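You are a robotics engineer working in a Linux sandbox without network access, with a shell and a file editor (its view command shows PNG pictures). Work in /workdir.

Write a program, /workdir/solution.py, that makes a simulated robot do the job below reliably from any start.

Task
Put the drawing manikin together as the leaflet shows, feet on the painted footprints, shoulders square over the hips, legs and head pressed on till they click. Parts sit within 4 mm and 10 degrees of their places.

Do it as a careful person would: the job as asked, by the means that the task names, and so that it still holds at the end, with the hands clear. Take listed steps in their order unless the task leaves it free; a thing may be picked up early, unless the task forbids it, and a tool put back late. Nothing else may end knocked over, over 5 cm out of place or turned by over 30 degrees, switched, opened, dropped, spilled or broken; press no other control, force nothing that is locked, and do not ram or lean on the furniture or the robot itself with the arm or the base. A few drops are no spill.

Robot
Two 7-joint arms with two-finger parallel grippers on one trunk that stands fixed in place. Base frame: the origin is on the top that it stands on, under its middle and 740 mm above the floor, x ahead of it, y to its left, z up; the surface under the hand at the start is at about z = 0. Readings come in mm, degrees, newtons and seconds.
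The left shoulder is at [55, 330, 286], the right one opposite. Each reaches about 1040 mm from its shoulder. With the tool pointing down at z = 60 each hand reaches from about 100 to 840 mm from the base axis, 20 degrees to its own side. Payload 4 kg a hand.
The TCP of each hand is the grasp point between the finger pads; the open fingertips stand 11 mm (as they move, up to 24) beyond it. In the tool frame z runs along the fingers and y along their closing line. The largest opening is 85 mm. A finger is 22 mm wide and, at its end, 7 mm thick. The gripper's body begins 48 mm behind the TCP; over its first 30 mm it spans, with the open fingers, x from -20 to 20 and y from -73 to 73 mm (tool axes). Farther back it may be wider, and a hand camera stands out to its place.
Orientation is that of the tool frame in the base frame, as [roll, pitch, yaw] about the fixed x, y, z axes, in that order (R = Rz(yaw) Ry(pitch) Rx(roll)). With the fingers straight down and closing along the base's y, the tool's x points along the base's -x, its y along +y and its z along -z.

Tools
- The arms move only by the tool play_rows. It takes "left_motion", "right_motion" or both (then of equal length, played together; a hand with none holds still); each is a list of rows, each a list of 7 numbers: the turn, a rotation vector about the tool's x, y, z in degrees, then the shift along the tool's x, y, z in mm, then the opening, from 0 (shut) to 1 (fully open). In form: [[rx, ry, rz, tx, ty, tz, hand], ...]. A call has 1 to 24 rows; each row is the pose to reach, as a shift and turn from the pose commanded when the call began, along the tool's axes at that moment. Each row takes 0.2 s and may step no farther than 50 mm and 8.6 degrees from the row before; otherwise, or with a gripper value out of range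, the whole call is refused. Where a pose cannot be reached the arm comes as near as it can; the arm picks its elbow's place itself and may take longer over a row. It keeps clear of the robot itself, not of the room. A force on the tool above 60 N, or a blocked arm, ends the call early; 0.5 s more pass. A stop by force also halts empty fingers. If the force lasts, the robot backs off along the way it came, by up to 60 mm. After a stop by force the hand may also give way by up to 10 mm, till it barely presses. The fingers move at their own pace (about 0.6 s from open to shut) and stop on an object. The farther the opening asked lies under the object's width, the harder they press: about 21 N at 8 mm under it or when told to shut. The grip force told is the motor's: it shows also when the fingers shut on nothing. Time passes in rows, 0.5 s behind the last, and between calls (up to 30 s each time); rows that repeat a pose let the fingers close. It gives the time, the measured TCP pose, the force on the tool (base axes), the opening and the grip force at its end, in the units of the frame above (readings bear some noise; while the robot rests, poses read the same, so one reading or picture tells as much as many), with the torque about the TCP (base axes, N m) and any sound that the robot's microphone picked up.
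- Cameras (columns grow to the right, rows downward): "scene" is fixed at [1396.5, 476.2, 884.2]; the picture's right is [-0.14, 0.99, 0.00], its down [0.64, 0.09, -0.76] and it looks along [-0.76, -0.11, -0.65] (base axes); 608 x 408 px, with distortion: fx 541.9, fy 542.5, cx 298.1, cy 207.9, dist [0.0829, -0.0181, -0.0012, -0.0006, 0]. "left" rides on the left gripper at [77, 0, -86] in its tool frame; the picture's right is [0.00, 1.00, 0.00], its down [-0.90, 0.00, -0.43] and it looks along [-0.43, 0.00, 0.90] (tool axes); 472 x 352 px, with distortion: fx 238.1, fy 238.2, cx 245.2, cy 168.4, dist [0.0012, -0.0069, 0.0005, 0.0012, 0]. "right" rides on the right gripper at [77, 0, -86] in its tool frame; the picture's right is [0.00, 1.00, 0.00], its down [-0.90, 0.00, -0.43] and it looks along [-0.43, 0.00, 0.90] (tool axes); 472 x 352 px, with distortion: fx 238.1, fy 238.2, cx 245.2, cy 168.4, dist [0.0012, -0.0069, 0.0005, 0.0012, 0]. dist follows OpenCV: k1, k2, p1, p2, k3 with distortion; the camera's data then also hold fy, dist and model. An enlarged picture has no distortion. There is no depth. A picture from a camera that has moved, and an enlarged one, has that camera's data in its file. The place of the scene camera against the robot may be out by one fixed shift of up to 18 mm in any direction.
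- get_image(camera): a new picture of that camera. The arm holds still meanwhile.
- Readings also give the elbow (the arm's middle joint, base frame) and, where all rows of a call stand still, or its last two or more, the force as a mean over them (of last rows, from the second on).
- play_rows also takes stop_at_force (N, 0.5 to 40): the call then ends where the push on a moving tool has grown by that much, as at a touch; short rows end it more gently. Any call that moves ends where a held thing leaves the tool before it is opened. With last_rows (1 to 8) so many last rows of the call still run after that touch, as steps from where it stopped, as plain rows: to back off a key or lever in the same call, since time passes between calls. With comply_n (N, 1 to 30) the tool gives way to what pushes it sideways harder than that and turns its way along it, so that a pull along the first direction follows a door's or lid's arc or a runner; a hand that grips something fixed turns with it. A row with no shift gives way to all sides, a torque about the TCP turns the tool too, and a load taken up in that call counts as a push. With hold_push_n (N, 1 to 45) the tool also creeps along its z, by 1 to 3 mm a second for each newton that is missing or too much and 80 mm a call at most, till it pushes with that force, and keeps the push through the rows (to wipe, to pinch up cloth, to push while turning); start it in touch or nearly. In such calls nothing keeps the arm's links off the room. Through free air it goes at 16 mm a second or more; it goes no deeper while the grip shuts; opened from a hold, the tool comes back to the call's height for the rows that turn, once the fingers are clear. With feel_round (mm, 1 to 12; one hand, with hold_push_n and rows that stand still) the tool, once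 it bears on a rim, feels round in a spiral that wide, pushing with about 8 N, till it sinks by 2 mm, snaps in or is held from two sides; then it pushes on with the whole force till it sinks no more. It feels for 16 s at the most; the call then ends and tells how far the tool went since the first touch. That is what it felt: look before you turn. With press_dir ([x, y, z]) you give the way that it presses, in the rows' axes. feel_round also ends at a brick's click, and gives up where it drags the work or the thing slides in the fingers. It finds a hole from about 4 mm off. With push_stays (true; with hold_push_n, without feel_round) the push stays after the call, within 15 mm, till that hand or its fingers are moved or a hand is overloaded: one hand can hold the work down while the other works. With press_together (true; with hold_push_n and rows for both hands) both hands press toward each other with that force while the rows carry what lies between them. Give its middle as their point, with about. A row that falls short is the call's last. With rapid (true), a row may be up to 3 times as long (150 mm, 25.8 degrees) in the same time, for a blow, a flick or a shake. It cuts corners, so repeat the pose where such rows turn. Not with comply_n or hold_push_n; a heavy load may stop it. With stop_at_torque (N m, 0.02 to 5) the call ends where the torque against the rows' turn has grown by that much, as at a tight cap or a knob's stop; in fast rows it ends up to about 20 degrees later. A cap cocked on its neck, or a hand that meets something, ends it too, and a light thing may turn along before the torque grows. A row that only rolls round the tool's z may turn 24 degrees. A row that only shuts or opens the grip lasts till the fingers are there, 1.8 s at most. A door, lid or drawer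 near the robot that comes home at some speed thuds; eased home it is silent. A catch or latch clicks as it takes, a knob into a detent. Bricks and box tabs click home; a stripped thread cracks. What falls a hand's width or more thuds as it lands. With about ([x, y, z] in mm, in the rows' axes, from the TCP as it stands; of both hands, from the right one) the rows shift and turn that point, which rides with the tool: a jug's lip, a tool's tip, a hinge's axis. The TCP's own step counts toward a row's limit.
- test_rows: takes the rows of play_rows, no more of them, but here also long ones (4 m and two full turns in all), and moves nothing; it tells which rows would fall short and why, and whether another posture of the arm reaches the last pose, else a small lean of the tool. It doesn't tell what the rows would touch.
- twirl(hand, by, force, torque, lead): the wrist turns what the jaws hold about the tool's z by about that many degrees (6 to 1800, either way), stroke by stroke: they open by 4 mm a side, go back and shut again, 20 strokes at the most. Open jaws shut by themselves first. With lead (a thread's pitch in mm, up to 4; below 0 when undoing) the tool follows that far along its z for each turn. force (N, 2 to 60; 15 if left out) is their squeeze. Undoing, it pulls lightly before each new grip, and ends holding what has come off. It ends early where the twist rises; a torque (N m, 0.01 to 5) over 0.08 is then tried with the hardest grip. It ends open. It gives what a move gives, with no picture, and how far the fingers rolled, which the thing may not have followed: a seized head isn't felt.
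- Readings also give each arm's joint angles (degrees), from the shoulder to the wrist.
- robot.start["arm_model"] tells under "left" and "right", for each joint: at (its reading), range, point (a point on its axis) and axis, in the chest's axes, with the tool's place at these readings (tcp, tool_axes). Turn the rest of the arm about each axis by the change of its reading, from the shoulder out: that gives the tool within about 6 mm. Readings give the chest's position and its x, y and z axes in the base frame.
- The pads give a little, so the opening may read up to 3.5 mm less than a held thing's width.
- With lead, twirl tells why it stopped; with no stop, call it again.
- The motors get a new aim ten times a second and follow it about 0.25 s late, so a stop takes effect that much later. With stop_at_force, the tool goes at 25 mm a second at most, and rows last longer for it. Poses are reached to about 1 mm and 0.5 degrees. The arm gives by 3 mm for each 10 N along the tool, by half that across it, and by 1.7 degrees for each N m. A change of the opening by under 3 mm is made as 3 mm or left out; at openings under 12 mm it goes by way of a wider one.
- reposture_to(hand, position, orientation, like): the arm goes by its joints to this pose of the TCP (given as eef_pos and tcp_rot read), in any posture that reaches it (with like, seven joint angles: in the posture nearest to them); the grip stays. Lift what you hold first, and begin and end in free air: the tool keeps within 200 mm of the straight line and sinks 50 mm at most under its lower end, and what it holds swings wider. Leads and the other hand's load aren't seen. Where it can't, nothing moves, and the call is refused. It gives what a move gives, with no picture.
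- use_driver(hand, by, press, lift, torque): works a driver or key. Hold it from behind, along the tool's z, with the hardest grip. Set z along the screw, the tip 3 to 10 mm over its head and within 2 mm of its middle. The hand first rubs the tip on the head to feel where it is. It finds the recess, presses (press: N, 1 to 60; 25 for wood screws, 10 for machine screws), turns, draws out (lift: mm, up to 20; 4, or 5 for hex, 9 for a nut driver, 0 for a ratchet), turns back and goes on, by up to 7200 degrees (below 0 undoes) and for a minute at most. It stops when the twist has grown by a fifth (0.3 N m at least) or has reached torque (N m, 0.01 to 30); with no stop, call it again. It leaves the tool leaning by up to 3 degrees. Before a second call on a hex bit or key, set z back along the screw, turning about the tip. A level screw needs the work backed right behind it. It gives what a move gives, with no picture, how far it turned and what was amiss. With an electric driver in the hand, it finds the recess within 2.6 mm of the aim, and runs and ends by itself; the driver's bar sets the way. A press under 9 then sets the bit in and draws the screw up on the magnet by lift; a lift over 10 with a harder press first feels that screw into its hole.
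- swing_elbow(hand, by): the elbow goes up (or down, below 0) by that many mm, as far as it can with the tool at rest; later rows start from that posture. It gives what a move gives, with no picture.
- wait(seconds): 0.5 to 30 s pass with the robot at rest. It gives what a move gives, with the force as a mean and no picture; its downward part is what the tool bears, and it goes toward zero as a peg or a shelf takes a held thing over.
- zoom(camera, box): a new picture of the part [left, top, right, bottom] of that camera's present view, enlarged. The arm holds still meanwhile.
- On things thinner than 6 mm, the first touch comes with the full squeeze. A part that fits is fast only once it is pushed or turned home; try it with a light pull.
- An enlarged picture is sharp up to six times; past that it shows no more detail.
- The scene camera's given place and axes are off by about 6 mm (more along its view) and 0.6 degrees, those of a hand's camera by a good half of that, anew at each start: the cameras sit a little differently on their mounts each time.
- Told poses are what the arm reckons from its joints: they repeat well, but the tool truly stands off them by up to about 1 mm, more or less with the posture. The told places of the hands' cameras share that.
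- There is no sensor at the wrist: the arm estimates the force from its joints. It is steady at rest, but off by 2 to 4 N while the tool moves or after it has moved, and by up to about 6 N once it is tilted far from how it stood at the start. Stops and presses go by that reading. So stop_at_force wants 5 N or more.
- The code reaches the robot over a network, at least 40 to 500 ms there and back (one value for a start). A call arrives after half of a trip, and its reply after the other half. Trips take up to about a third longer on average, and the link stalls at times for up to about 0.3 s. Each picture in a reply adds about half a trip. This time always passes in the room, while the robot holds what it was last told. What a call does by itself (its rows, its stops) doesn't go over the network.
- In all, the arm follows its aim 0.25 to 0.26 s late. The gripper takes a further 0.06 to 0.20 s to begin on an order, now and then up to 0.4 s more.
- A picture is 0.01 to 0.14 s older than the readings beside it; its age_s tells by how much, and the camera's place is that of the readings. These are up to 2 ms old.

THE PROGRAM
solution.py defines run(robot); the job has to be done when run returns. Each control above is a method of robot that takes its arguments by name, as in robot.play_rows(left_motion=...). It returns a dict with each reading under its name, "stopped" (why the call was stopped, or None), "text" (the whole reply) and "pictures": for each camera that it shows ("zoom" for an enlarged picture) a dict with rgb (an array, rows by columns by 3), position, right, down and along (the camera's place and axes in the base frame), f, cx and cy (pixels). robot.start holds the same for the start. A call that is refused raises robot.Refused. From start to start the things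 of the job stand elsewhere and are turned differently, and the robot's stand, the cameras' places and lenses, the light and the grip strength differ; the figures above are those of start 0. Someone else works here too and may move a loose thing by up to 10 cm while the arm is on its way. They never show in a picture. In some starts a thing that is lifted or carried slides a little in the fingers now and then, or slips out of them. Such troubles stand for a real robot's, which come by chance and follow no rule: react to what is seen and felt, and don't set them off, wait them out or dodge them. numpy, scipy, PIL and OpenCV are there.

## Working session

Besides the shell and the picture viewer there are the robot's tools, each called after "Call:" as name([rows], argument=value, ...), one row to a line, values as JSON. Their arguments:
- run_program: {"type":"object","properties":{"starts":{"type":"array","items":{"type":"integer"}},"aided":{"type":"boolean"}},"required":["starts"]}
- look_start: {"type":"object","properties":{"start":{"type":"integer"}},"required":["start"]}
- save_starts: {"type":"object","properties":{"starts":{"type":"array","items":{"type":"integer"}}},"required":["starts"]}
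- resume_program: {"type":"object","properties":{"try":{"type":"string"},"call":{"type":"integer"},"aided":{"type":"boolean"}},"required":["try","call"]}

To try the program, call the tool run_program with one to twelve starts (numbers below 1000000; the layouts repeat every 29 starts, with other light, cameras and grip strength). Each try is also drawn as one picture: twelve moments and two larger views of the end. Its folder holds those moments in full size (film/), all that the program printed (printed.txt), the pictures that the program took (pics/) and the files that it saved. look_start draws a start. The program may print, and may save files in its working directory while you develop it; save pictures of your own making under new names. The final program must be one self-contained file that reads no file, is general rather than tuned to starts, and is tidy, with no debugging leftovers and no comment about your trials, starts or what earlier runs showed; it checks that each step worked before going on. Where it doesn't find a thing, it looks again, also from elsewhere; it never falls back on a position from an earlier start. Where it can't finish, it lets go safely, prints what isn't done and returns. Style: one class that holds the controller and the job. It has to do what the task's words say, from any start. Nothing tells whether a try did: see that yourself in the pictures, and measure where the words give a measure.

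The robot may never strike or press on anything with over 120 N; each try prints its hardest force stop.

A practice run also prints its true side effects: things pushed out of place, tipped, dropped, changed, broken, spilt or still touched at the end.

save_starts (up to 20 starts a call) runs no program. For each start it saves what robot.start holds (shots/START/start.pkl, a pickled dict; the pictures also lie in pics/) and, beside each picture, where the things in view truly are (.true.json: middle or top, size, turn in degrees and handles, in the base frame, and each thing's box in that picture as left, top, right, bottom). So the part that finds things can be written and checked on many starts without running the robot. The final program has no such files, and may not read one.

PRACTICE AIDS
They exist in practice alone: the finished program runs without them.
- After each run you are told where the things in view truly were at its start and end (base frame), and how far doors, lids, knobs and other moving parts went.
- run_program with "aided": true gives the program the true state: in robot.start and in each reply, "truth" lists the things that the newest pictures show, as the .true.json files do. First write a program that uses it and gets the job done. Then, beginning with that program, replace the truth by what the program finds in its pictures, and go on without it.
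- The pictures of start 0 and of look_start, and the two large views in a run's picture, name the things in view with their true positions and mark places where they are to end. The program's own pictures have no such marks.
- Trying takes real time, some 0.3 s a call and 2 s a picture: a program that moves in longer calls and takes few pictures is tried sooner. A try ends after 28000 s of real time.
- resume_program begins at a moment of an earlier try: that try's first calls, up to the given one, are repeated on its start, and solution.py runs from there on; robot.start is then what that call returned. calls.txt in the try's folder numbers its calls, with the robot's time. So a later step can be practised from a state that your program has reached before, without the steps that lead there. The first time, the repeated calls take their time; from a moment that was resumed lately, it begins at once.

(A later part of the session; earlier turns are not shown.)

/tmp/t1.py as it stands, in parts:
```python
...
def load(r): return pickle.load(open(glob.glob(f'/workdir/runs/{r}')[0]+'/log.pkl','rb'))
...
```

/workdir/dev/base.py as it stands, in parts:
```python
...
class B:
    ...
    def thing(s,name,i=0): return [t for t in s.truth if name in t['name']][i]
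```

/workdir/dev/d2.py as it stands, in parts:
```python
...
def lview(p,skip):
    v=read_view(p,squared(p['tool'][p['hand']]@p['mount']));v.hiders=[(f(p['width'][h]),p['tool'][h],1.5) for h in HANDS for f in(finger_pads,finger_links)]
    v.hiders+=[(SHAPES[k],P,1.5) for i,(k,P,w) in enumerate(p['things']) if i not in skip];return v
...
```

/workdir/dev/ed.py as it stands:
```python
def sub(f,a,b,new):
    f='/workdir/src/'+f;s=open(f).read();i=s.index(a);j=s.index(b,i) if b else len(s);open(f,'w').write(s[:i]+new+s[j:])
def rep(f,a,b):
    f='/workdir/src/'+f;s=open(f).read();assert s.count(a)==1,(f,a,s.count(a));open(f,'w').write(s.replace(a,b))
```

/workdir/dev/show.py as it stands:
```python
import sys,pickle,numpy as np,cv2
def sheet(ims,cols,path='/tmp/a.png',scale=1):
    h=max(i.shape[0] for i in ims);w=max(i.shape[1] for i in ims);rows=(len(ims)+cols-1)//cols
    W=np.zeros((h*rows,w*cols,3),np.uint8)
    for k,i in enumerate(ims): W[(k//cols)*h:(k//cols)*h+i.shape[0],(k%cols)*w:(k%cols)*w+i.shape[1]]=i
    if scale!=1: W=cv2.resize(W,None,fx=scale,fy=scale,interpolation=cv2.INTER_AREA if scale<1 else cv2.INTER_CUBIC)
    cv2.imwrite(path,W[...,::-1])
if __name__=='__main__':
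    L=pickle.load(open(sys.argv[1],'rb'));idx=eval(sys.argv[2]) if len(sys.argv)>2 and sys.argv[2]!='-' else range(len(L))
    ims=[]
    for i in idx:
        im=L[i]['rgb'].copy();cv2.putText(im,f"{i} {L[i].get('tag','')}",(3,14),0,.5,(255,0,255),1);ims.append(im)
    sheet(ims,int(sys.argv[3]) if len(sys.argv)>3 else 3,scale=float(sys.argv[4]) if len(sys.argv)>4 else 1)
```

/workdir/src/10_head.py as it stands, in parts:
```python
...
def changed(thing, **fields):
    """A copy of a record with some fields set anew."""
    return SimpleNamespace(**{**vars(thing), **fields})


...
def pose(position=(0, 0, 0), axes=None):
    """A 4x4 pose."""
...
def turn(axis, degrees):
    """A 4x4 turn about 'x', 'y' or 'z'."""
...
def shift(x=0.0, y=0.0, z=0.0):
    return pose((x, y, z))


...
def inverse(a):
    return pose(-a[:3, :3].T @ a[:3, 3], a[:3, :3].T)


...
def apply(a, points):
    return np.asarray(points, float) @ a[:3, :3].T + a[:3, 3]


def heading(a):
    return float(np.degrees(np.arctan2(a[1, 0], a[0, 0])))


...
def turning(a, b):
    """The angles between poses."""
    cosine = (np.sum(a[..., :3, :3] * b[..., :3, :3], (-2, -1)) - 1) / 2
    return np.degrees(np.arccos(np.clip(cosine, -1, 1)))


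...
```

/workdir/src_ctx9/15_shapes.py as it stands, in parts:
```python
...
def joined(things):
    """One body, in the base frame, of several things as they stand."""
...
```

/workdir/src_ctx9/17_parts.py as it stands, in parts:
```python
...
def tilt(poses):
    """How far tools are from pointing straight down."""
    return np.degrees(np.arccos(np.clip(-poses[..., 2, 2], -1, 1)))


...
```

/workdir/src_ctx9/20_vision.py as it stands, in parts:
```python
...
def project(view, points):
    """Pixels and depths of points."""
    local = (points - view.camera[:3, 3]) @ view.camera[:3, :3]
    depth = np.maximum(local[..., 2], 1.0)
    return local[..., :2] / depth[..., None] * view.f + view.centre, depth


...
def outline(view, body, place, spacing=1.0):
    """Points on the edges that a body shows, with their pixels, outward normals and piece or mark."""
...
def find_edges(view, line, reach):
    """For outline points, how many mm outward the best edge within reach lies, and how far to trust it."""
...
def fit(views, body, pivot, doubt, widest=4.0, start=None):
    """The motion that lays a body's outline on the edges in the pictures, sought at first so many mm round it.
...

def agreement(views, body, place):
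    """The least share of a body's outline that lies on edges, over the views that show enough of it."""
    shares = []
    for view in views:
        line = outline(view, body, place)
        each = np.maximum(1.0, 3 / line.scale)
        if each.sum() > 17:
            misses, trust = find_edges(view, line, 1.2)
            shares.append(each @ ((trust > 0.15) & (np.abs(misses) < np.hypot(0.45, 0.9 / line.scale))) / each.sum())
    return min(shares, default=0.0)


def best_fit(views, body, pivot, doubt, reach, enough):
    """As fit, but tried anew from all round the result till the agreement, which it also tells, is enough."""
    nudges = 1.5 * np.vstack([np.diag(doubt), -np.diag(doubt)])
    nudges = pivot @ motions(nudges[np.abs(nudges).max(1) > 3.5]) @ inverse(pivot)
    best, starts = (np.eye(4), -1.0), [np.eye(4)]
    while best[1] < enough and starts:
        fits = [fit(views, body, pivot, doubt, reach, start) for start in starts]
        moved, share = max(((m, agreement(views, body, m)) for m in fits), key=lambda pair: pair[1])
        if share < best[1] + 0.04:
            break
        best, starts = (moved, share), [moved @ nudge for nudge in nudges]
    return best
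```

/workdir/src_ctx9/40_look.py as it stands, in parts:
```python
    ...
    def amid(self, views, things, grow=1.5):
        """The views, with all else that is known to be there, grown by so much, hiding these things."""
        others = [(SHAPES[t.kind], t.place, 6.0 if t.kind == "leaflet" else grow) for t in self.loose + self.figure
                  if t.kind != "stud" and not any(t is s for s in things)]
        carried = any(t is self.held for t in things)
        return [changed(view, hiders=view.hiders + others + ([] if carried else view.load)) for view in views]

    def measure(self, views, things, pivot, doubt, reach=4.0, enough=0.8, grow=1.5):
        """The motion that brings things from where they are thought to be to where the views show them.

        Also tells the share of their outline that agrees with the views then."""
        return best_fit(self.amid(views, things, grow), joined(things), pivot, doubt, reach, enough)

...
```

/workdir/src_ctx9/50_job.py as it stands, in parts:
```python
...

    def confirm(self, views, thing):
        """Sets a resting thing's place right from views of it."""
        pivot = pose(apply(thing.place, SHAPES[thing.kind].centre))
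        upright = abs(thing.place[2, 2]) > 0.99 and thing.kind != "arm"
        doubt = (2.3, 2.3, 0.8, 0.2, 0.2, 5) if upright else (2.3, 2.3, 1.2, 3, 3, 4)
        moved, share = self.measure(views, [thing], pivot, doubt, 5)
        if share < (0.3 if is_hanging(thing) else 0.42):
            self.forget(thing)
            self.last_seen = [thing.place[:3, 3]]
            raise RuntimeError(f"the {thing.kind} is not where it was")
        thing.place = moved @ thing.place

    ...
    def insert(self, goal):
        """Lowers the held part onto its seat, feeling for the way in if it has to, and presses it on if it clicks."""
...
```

```bash
cd /workdir/dev; python3 - <<'E'
from ed import *
sub('20_vision.py','def agreement(','def best_fit(','''def on_edges(view, body, place):
    """How many mm of a body's outline a view shows, if that is enough to judge by, and how many of them lie on edges."""
    line = outline(view, body, place)
    each = np.maximum(1.0, 3 / line.scale)
    if each.sum() <= 17:
        return 0.0, 0.0
    misses, trust = find_edges(view, line, 1.2)
    return each.sum(), each @ ((trust > 0.15) & (np.abs(misses) < np.hypot(0.45, 0.9 / line.scale)))


def agreement(views, body, place):
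    """The least share of a body's outline that lies on edges, over the views that show enough of it."""
    return min((found / shown for shown, found in (on_edges(view, body, place) for view in views) if shown), default=0.0)


def evidence(views, body, place):
    """How many mm more of a body's outline lie on edges than off them."""
    return sum(2 * found - shown for shown, found in (on_edges(view, body, place) for view in views))


''')
rep('50_job.py','''    def confirm(self, views, thing):''','''    def set_roll(self, views, thing):
        """Turns a limb about its length to where the views show its foot or hook. Tells whether it had to."""
        views, body = self.amid(views, [thing]), SHAPES[thing.kind]
        axis, places = shift(x=PARTS[thing.kind].sites[0][0]), []
        for angle in range(0, 360, 30):
            place = thing.place @ axis @ turn("z", angle) @ inverse(axis)
            places.append(fit(views, joined([changed(thing, place=place)]), place @ axis, (1, 1, 1, 0.5, 0.5, 10), 3) @ place)
        best = max(places, key=lambda place: evidence(views, body, place) + 25 * (turning(place, thing.place) < 20))
        rolled = turning(best, thing.place) >= 20
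        if rolled:
            thing.place = best
        return rolled

    def confirm(self, views, thing):''')
E
cat d2.py | head -40; cat > /tmp/t12.py <<'E'
import sys; sys.path.insert(0,'/workdir/dev')
from d2 import *
class B(ManikinBuilder):
    def __init__(s): s.loose=[];s.figure=[];s.held=None
b=B()
for r in sys.argv[1:]:
  for d in sorted(glob.glob(f'/workdir/runs/{r}')):
    if not os.path.exists(d+'/log.pkl'): continue
    L=pickle.load(open(d+'/log.pkl','rb'))
    for i,p in enumerate(L[:-1]):
        if p['tag']!='look_at' or any(t[2]=='held' for t in p['things']): continue
        v0=lview(p,[]);c=[]
        for n,t in enumerate(p['things']):
            if t[2]=='loose' and (t[0]=='leg' or (t[0]=='arm' and t[1][2,3]<100)):
                px=project(v0,apply(t[1],SHAPES[t[0]].points))[0];c.append((np.linalg.norm((px.min(0).clip(0,v0.size)+px.max(0).clip(0,v0.size))/2-v0.size/2),n))
        if not c or min(c)[0]>40: continue
        n=min(c)[1];k,P,_=p['things'][n];v=lview(p,[n]);t=SimpleNamespace(kind=k,place=P)
        m,sh=b.measure([v],[t],pose(apply(P,SHAPES[k].centre)),(2.3,2.3,1.2,3,3,4),5);P=m@P
        if sh<.42: continue
        out=[];t0=time.time();ax=shift(x=PARTS[k].sites[0][0])
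        for a in (0,75):
            t.place=P@ax@turn('z',a)@inverse(ax);r_=b.set_roll([v],t);out.append((int(r_),round(heading(inverse(P)@t.place)),round(evidence([v],SHAPES[k],t.place))))
        print(d[-12:],i,k,'up',round(P[2,2],1),round(sh,2),out,round(time.time()-t0,1),'  <<<' if abs(out[0][1])>12 or abs(out[1][1])>12 else '',flush=True)
E
OMP_NUM_THREADS=1 python3 /tmp/t12.py '025*' '016*'
```

```text
import sys;sys.path.insert(0,'/workdir/dev')
from fake import *
from show import sheet
def draw(view,items,gamma=.7,tag=''):
    im=(255*(view.image/255)**gamma).astype(np.uint8)
    for body,place in items:
        l=outline(view,body,place)
        if len(l.points)<3: continue
        m,t=find_edges(view,l,1.2);ok=(t>.15)&(np.abs(m)<np.hypot(.45,.9/l.scale))
        for u,o in zip(l.pixels,ok): cv2.circle(im,tuple(np.round(u*8).astype(int)),10,(0,255,0) if o else (255,0,0),-1,cv2.LINE_8,3)
    cv2.putText(im,str(tag),(3,14),0,.5,(255,0,255),1);return im
def lview(p,skip):
    v=read_view(p,squared(p['tool'][p['hand']]@p['mount']));v.hiders=[(f(p['width'][h]),p['tool'][h],1.5) for h in HANDS for f in(finger_pads,finger_links)]
    v.hiders+=[(SHAPES[k],P,1.5) for i,(k,P,w) in enumerate(p['things']) if i not in skip];return v
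if __name__=='__main__':
  ims=[]
  for name in sys.argv[2:]:
    L=pickle.load(open(name,'rb'))
    for n,p in enumerate(L):
        f=[i for i,t in enumerate(p['things']) if t[2]=='figure']
        if p['tag'] in('inspect','insert') and p['things'][f[-1]][0] in sys.argv[1].split(',') and len(ims)<12:
            k,P,_=p['things'][f[-1]];v=lview(p,[f[-1]]);b=joined([SimpleNamespace(kind=k,place=P)]);m,s=best_fit([v],b,P,(1.5,1.5,2,2,2,5),4)
            ims.append(draw(v,[(b,m)],tag=f'{n} {k} {s:.2f}'))
  sheet(ims,3)
025_start175 42 leg up 1.0 0.81 [(0, 0, 245), (1, 0, 247)] 2.8 
025_start175 43 leg up 1.0 0.81 [(0, 0, 243), (1, -3, 166)] 2.8 
025_start175 52 leg up 1.0 0.79 [(0, 0, 228), (1, -5, 154)] 2.9 
025_start175 53 leg up 1.0 0.82 [(0, 0, 244), (1, 1, 239)] 2.8 
025_start176 65 leg up 0.0 0.8 [(0, 0, 275), (1, 166, 181)] 2.6   <<<
025_start176 66 leg up 0.0 0.75 [(0, 0, 195), (1, -168, 131)] 2.8   <<<
025_start176 78 leg up 1.0 0.81 [(0, 0, 245), (1, 4, 183)] 2.8 
025_start176 79 leg up 1.0 0.82 [(0, 0, 248), (1, 3, 183)] 2.8 
025_start176 681 arm up 0.1 0.73 [(0, 0, 168), (1, -12, 168)] 2.6 
025_start176 682 arm up 0.0 0.85 [(0, 0, 242), (1, -3, 232)] 2.6 
025_start182 27 leg up 1.0 0.86 [(0, 0, 289), (1, 0, 286)] 2.9 
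025_start182 28 leg up 1.0 0.87 [(0, 0, 282), (1, 0, 284)] 2.9 
025_start182 36 leg up 1.0 0.74 [(0, 0, 185), (1, -1, 177)] 3.0 
025_start182 37 leg up 1.0 0.83 [(0, 0, 255), (1, -1, 230)] 2.8 
025_start182 96 arm up -0.1 0.82 [(0, 0, 40), (0, 75, 47)] 2.4   <<<
025_start182 101 arm up -0.1 0.91 [(0, 0, 182), (1, -5, 191)] 2.2 
025_start182 102 arm up -0.1 0.87 [(0, 0, 236), (1, 0, 240)] 2.3 
025_start182 107 arm up -0.0 0.85 [(0, 0, 259), (1, -5, 239)] 2.5 
025_start182 108 arm up -0.0 0.86 [(0, 0, 257), (1, -15, 238)] 2.5   <<<
025_start182 114 arm up -0.0 0.87 [(0, 0, 270), (1, -5, 235)] 2.4 
025_start182 115 arm up -0.0 0.84 [(0, 0, 242), (1, -14, 240)] 2.4   <<<
025_start182 120 arm up -0.0 0.88 [(0, 0, 279), (1, -5, 237)] 2.3 
025_start182 121 arm up -0.0 0.86 [(0, 0, 261), (1, -14, 252)] 2.5   <<<
025_start182 127 arm up -0.0 0.87 [(0, 0, 270), (1, -4, 235)] 2.4 
025_start182 128 arm up -0.0 0.85 [(0, 0, 251), (1, 3, 244)] 2.4 
025_start182 133 arm up -0.0 0.89 [(0, 0, 287), (1, -4, 241)] 2.4 
025_start182 134 arm up -0.0 0.86 [(0, 0, 260), (1, -14, 237)] 2.5   <<<
025_start182 139 arm up -0.0 0.88 [(0, 0, 279), (1, 9, 232)] 2.5 
025_start184 50 leg up 0.0 0.85 [(0, 0, 289), (1, 0, 288)] 2.6 
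025_start184 51 leg up 0.0 0.85 [(0, 0, 271), (1, -1, 271)] 2.7 
025_start184 54 leg up 0.0 0.78 [(0, 0, 221), (1, -12, 224)] 2.6 
025_start184 55 leg up 0.0 0.68 [(1, -93, 219), (1, -104, 186)] 2.8   <<<
025_start184 164 leg up 0.0 0.75 [(0, 0, 145), (0, 75, 126)] 2.7   <<<
025_start184 165 leg up 0.0 0.84 [(0, 0, 194), (0, 75, 191)] 2.9   <<<
025_start184 169 leg up 0.1 0.89 [(0, 0, 186), (1, -4, 190)] 2.6 
025_start184 170 leg up 0.0 0.89 [(0, 0, 357), (1, 0, 370)] 3.1 
025_start184 189 leg up -0.1 0.63 [(0, 0, 77), (0, 75, 34)] 3.1   <<<
025_start184 190 leg up -0.2 0.66 [(0, 0, 134), (0, 75, 144)] 3.1   <<<
025_start184 195 leg up 1.0 0.8 [(0, 0, 237), (1, 0, 223)] 3.2 
025_start184 196 leg up 1.0 0.82 [(0, 0, 248), (1, 4, 167)] 3.2 
025_start184 220 leg up -0.2 0.73 [(0, 0, 220), (1, -75, 182)] 3.1   <<<
025_start184 221 leg up -0.2 0.73 [(0, 0, 207), (1, -5, 226)] 3.1 
025_start184 225 leg up 1.0 0.79 [(0, 0, 229), (1, 0, 232)] 3.2 
025_start184 226 leg up 1.0 0.83 [(0, 0, 252), (1, 0, 254)] 3.1 
025_start185 42 leg up 1.0 0.79 [(0, 0, 230), (1, -3, 141)] 2.8 
025_start185 43 leg up 1.0 0.84 [(0, 0, 264), (1, -83, 178)] 2.9   <<<
025_start185 52 leg up 0.0 0.86 [(0, 0, 268), (1, -8, 221)] 2.6 
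025_start185 53 leg up 0.0 0.84 [(0, 0, 217), (1, -10, 119)] 2.6 
025_start185 56 leg up 0.0 0.92 [(0, 0, 261), (1, -167, 202)] 2.4   <<<
025_start185 57 leg up 0.0 0.92 [(0, 0, 365), (1, 0, 356)] 2.6 
025_start185 61 leg up 1.0 0.88 [(0, 0, 351), (1, 10, 262)] 2.6 
025_start185 62 leg up 1.0 0.85 [(0, 0, 315), (1, -1, 310)] 2.6 
025_start185 66 leg up 1.0 0.76 [(0, 0, 207), (1, -2, 127)] 2.8 
025_start185 67 leg up 1.0 0.76 [(0, 0, 199), (1, 0, 201)] 2.8 
025_start185 70 leg up 1.0 0.8 [(0, 0, 235), (1, 5, 160)] 2.8 
025_start185 71 leg up 1.0 0.81 [(0, 0, 245), (1, 5, 158)] 2.8 
025_start185 75 leg up 1.0 0.81 [(0, 0, 247), (1, 6, 135)] 2.8 
025_start185 76 leg up 1.0 0.84 [(0, 0, 267), (1, -4, 169)] 2.8 
025_start186 37 leg up 1.0 0.79 [(0, 0, 228), (1, 0, 228)] 2.8 
025_start186 38 leg up 1.0 0.85 [(0, 0, 256), (1, 0, 257)] 2.8 
025_start186 46 leg up 0.0 0.86 [(0, 0, 267), (1, -7, 204)] 2.5 
025_start186 47 leg up 0.0 0.82 [(0, 0, 191), (1, -163, 97)] 2.5   <<<
025_start186 50 leg up 0.1 0.88 [(0, 0, 320), (1, -167, 263)] 2.6   <<<
025_start186 51 leg up 0.0 0.86 [(0, 0, 315), (1, -166, 253)] 2.6   <<<
016_start153 29 leg up 1.0 0.87 [(0, 0, 297), (1, 0, 303)] 2.7 
016_start153 30 leg up 1.0 0.87 [(0, 0, 288), (1, 0, 292)] 2.8 
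016_start153 40 leg up 1.0 0.76 [(0, 0, 195), (1, 4, 155)] 2.7 
016_start153 41 leg up 1.0 0.82 [(0, 0, 250), (1, 0, 248)] 2.7 
016_start155 37 leg up 0.0 0.79 [(0, 0, 229), (1, 1, 223)] 2.6 
016_start155 38 leg up 0.0 0.85 [(0, 0, 274), (1, 0, 279)] 2.6 
016_start155 41 leg up 0.0 0.78 [(0, 0, 238), (0, 75, 203)] 2.6   <<<
016_start155 52 leg up 0.0 0.89 [(0, 0, 313), (1, -2, 318)] 2.6 
016_start155 53 leg up 0.0 0.81 [(0, 0, 273), (1, -8, 237)] 2.4 
016_start155 71 leg up 0.0 0.88 [(0, 0, 310), (1, -1, 309)] 2.4 
016_start155 72 leg up 0.0 0.85 [(0, 0, 273), (1, 0, 273)] 2.6 
016_start155 76 leg up 0.0 0.84 [(0, 0, 317), (1, -1, 321)] 2.4 
016_start155 77 leg up 0.0 0.87 [(0, 0, 335), (1, 2, 342)] 2.6 
016_start155 83 leg up 1.0 0.78 [(0, 0, 224), (1, 0, 224)] 2.7 
016_start155 84 leg up 1.0 0.83 [(0, 0, 257), (0, 75, 153)] 2.6   <<<
016_start158 47 leg up 1.0 0.85 [(0, 0, 279), (1, 6, 172)] 2.7 
016_start158 48 leg up 1.0 0.84 [(0, 0, 264), (1, -174, 176)] 2.7   <<<
016_start158 57 leg up 0.0 0.87 [(0, 0, 306), (1, 0, 306)] 2.5 
016_start158 58 leg up 0.0 0.87 [(0, 0, 283), (1, 0, 289)] 2.5 
016_start158 62 leg up 0.0 0.8 [(0, 0, 224), (1, -4, 201)] 2.5 
016_start158 63 leg up 0.0 0.83 [(0, 0, 219), (1, -4, 196)] 2.7 
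016_start158 66 leg up 0.0 0.84 [(0, 0, 311), (1, 12, 228)] 2.8 
016_start158 67 leg up 0.0 0.83 [(0, 0, 302), (0, 75, 205)] 2.7   <<<
016_start158 73 leg up 0.0 0.75 [(0, 0, 225), (0, 75, 154)] 2.7   <<<
016_start158 74 leg up 0.0 0.75 [(0, 0, 191), (1, 5, 158)] 2.8 
016_start158 77 leg up 1.0 0.78 [(0, 0, 227), (1, 0, 217)] 2.8 
016_start158 78 leg up 1.0 0.83 [(0, 0, 257), (1, 0, 252)] 2.7 
016_start161 27 leg up 1.0 0.78 [(0, 0, 226), (1, 0, 226)] 2.7 
016_start161 28 leg up 1.0 0.86 [(0, 0, 280), (1, 2, 249)] 2.7 
016_start161 37 leg up 0.0 0.87 [(0, 0, 323), (1, 0, 335)] 2.4 
016_start161 38 leg up 0.0 0.78 [(0, 0, 208), (1, 166, 174)] 2.6   <<<
016_start161 42 leg up 0.1 0.9 [(0, 0, 354), (1, 166, 295)] 2.5   <<<
016_start161 43 leg up 0.1 0.89 [(0, 0, 328), (1, 169, 245)] 2.4   <<<
016_start165 41 leg up 1.0 0.78 [(0, 0, 175), (0, 75, 73)] 2.5   <<<
016_start165 42 leg up 1.0 0.8 [(0, 0, 233), (1, -1, 234)] 2.7 
016_start165 50 leg up 1.0 0.75 [(0, 0, 188), (1, 0, 188)] 2.8 
016_start165 51 leg up 1.0 0.73 [(0, 0, 153), (1, 0, 157)] 2.8 
```

```bash
cd /workdir/dev; python3 - <<'E'
from ed import *
sub('50_job.py','    def set_roll(','    def confirm(','''    def set_roll(self, views, thing):
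        """Turns a limb about its length to where the views show its foot or hook. Tells whether it had to."""
        views, axis = self.amid(views, [thing]), shift(x=PARTS[thing.kind].sites[0][0])
        rolls = np.arange(-180, 180, 4)
        places = [thing.place @ axis @ turn("z", roll) @ inverse(axis) for roll in rolls]
        best = np.argmax([evidence(views, SHAPES[thing.kind], place) for place in places] + 15 * (np.abs(rolls) < 15))
        if abs(rolls[best]) > 15:
            thing.place = places[best]
        return abs(rolls[best]) > 15

''')
E
OMP_NUM_THREADS=1 python3 /tmp/t12.py '025*' '016*' > /tmp/o12.txt; grep -c . /tmp/o12.txt; grep "<<<" /tmp/o12.txt; tail -2 /tmp/o12.txt
```

```text
101
025_start182 96 arm up -0.1 0.82 [(0, 0, 40), (0, 75, 47)] 1.4   <<<
025_start184 54 leg up 0.0 0.78 [(1, -92, 250), (1, -93, 245)] 1.6   <<<
025_start184 55 leg up 0.0 0.68 [(1, -92, 217), (1, -93, 222)] 1.7   <<<
025_start184 164 leg up 0.0 0.75 [(0, 0, 145), (0, 75, 126)] 1.7   <<<
025_start184 165 leg up 0.0 0.84 [(0, 0, 194), (0, 75, 191)] 1.7   <<<
025_start184 190 leg up -0.2 0.66 [(0, 0, 134), (0, 75, 144)] 1.9   <<<
016_start165 50 leg up 1.0 0.75 [(0, 0, 188), (1, -1, 182)] 1.9 
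016_start165 51 leg up 1.0 0.73 [(0, 0, 153), (1, -1, 145)] 1.9 
```

```bash
cd /workdir/dev; cat > /tmp/t13.py <<'E'
import sys; sys.path.insert(0,'/workdir/dev')
from d2 import *
class B(ManikinBuilder):
    def __init__(s): s.loose=[];s.figure=[];s.held=None
b=B()
for r in sys.argv[1:]:
  for d in sorted(glob.glob(f'/workdir/runs/{r}')):
    if not os.path.exists(d+'/log.pkl'): continue
    L=pickle.load(open(d+'/log.pkl','rb'))
    for i,p in enumerate(L[:-1]):
        c=[n for n,t in enumerate(p['things']) if t[2]=='held' and t[0]=='leg']
        if p['tag']!='look_at' or not c: continue
        n=c[0];k,P,_=L[i+1]['things'][-1]
        if k!='leg': continue
        v=lview(p,[n]);t=SimpleNamespace(kind=k,place=P)
        out=[]
        for a in (0,75,180):
            t.place=P@turn('z',a);r_=b.set_roll([v],t);out.append((int(r_),round(heading(inverse(P)@t.place)),round(evidence([v],SHAPES[k],t.place))))
        print(d[-12:],i,'tilt',round(float(tilt(p['tool'][p['hand']]))),out,'  <<<' if out[0][0] else '',flush=True)
E
OMP_NUM_THREADS=1 python3 /tmp/t13.py '025*' '016*' | awk '{printf "%s\n",$0}' | cut -c1-110
```

```text
025_start175 44 tilt 0 [(0, 0, 209), (1, -1, 207), (1, 0, 209)] 
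025_start175 46 tilt 1 [(0, 0, 174), (1, -1, 180), (1, 0, 174)] 
025_start175 54 tilt 0 [(0, 0, 224), (1, -1, 219), (1, 0, 224)] 
025_start175 56 tilt 0 [(0, 0, 183), (1, -1, 183), (1, 0, 183)] 
025_start176 67 tilt 45 [(0, 0, 43), (1, -1, 22), (1, 0, 43)] 
025_start176 69 tilt 41 [(0, 0, 18), (1, -1, -5), (1, 0, 18)] 
025_start176 80 tilt 0 [(0, 0, 223), (1, -1, 224), (1, 0, 223)] 
025_start176 82 tilt 1 [(0, 0, 166), (1, -1, 166), (1, 0, 166)] 
025_start182 29 tilt 0 [(0, 0, 240), (1, -1, 237), (1, 0, 240)] 
025_start182 31 tilt 1 [(0, 0, 217), (1, -1, 213), (1, 0, 217)] 
025_start182 38 tilt 0 [(0, 0, 216), (1, -1, 194), (1, 0, 216)] 
025_start182 40 tilt 0 [(0, 0, 213), (1, -1, 212), (1, 0, 213)] 
025_start184 56 tilt 75 [(0, 0, 73), (1, -93, 83), (0, 180, 43)] 
025_start184 58 tilt 75 [(0, 0, 115), (1, -93, 114), (1, 0, 115)] 
025_start184 171 tilt 61 [(0, 0, 178), (1, -1, 179), (1, 0, 178)] 
025_start184 173 tilt 61 [(0, 0, 158), (1, -1, 151), (1, 0, 158)] 
025_start184 197 tilt 0 [(0, 0, 227), (1, -1, 230), (1, 0, 227)] 
025_start184 199 tilt 1 [(0, 0, 147), (1, -1, 146), (1, 0, 147)] 
025_start184 227 tilt 1 [(0, 0, 223), (1, -1, 227), (1, 0, 223)] 
025_start184 229 tilt 0 [(0, 0, 196), (1, -1, 190), (1, 0, 196)] 
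025_start185 44 tilt 1 [(0, 0, 236), (1, -1, 242), (1, 0, 236)] 
025_start185 46 tilt 0 [(0, 0, 198), (1, -1, 201), (1, 0, 198)] 
025_start185 77 tilt 0 [(0, 0, 249), (1, -1, 245), (1, 0, 249)] 
025_start185 79 tilt 1 [(0, 0, 204), (1, -1, 206), (1, 0, 204)] 
025_start186 39 tilt 0 [(0, 0, 223), (1, -1, 219), (1, 0, 223)] 
025_start186 41 tilt 0 [(0, 0, 203), (1, -1, 207), (1, 0, 203)] 
025_start186 52 tilt 60 [(0, 0, 131), (1, 3, 149), (1, 0, 131)] 
025_start186 54 tilt 59 [(0, 0, 149), (1, 3, 181), (1, 4, 160)] 
016_start153 31 tilt 0 [(0, 0, 212), (1, -1, 212), (1, 0, 212)] 
016_start153 33 tilt 0 [(0, 0, 196), (1, -1, 204), (1, 0, 196)] 
016_start153 42 tilt 0 [(0, 0, 226), (1, -1, 218), (1, 0, 226)] 
016_start153 44 tilt 0 [(0, 0, 202), (1, -1, 195), (1, 0, 202)] 
016_start155 54 tilt 45 [(0, 0, 265), (1, -1, 231), (1, 0, 265)] 
016_start155 56 tilt 45 [(0, 0, 313), (1, -1, 311), (1, 0, 313)] 
016_start155 58 tilt 45 [(0, 0, 241), (1, -1, 267), (1, 0, 241)] 
016_start155 60 tilt 45 [(0, 0, 311), (1, -1, 313), (1, 0, 311)] 
016_start155 62 tilt 45 [(0, 0, 230), (1, -1, 231), (1, 0, 230)] 
016_start155 64 tilt 45 [(0, 0, 263), (1, -1, 262), (1, 0, 263)] 
016_start155 78 tilt 60 [(0, 0, 107), (1, 3, 106), (1, 0, 107)] 
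016_start155 85 tilt 0 [(0, 0, 210), (1, -1, 201), (1, 0, 210)] 
016_start155 87 tilt 0 [(0, 0, 205), (1, -1, 180), (1, 0, 205)] 
016_start158 49 tilt 0 [(0, 0, 271), (1, -1, 270), (1, 0, 271)] 
016_start158 51 tilt 1 [(0, 0, 194), (1, -1, 181), (1, 0, 194)] 
016_start158 79 tilt 0 [(0, 0, 205), (1, -1, 203), (1, 0, 205)] 
016_start158 81 tilt 1 [(0, 0, 218), (1, -1, 203), (1, 0, 218)] 
016_start161 29 tilt 0 [(0, 0, 217), (1, 3, 196), (1, 0, 217)] 
016_start161 31 tilt 0 [(0, 0, 221), (1, -1, 217), (1, 0, 221)] 
016_start161 44 tilt 46 [(0, 0, 101), (1, -1, 98), (1, 0, 101)] 
016_start161 46 tilt 45 [(0, 0, 201), (1, -1, 195), (1, 0, 201)] 
016_start165 43 tilt 0 [(0, 0, 225), (1, -1, 218), (1, 0, 225)] 
016_start165 45 tilt 1 [(0, 0, 185), (1, -1, 189), (1, 0, 185)] 
016_start165 52 tilt 15 [(0, 0, 169), (1, -1, 166), (1, 0, 169)] 
016_start165 54 tilt 15 [(0, 0, 170), (1, -1, 170), (1, 0, 170)] 
```

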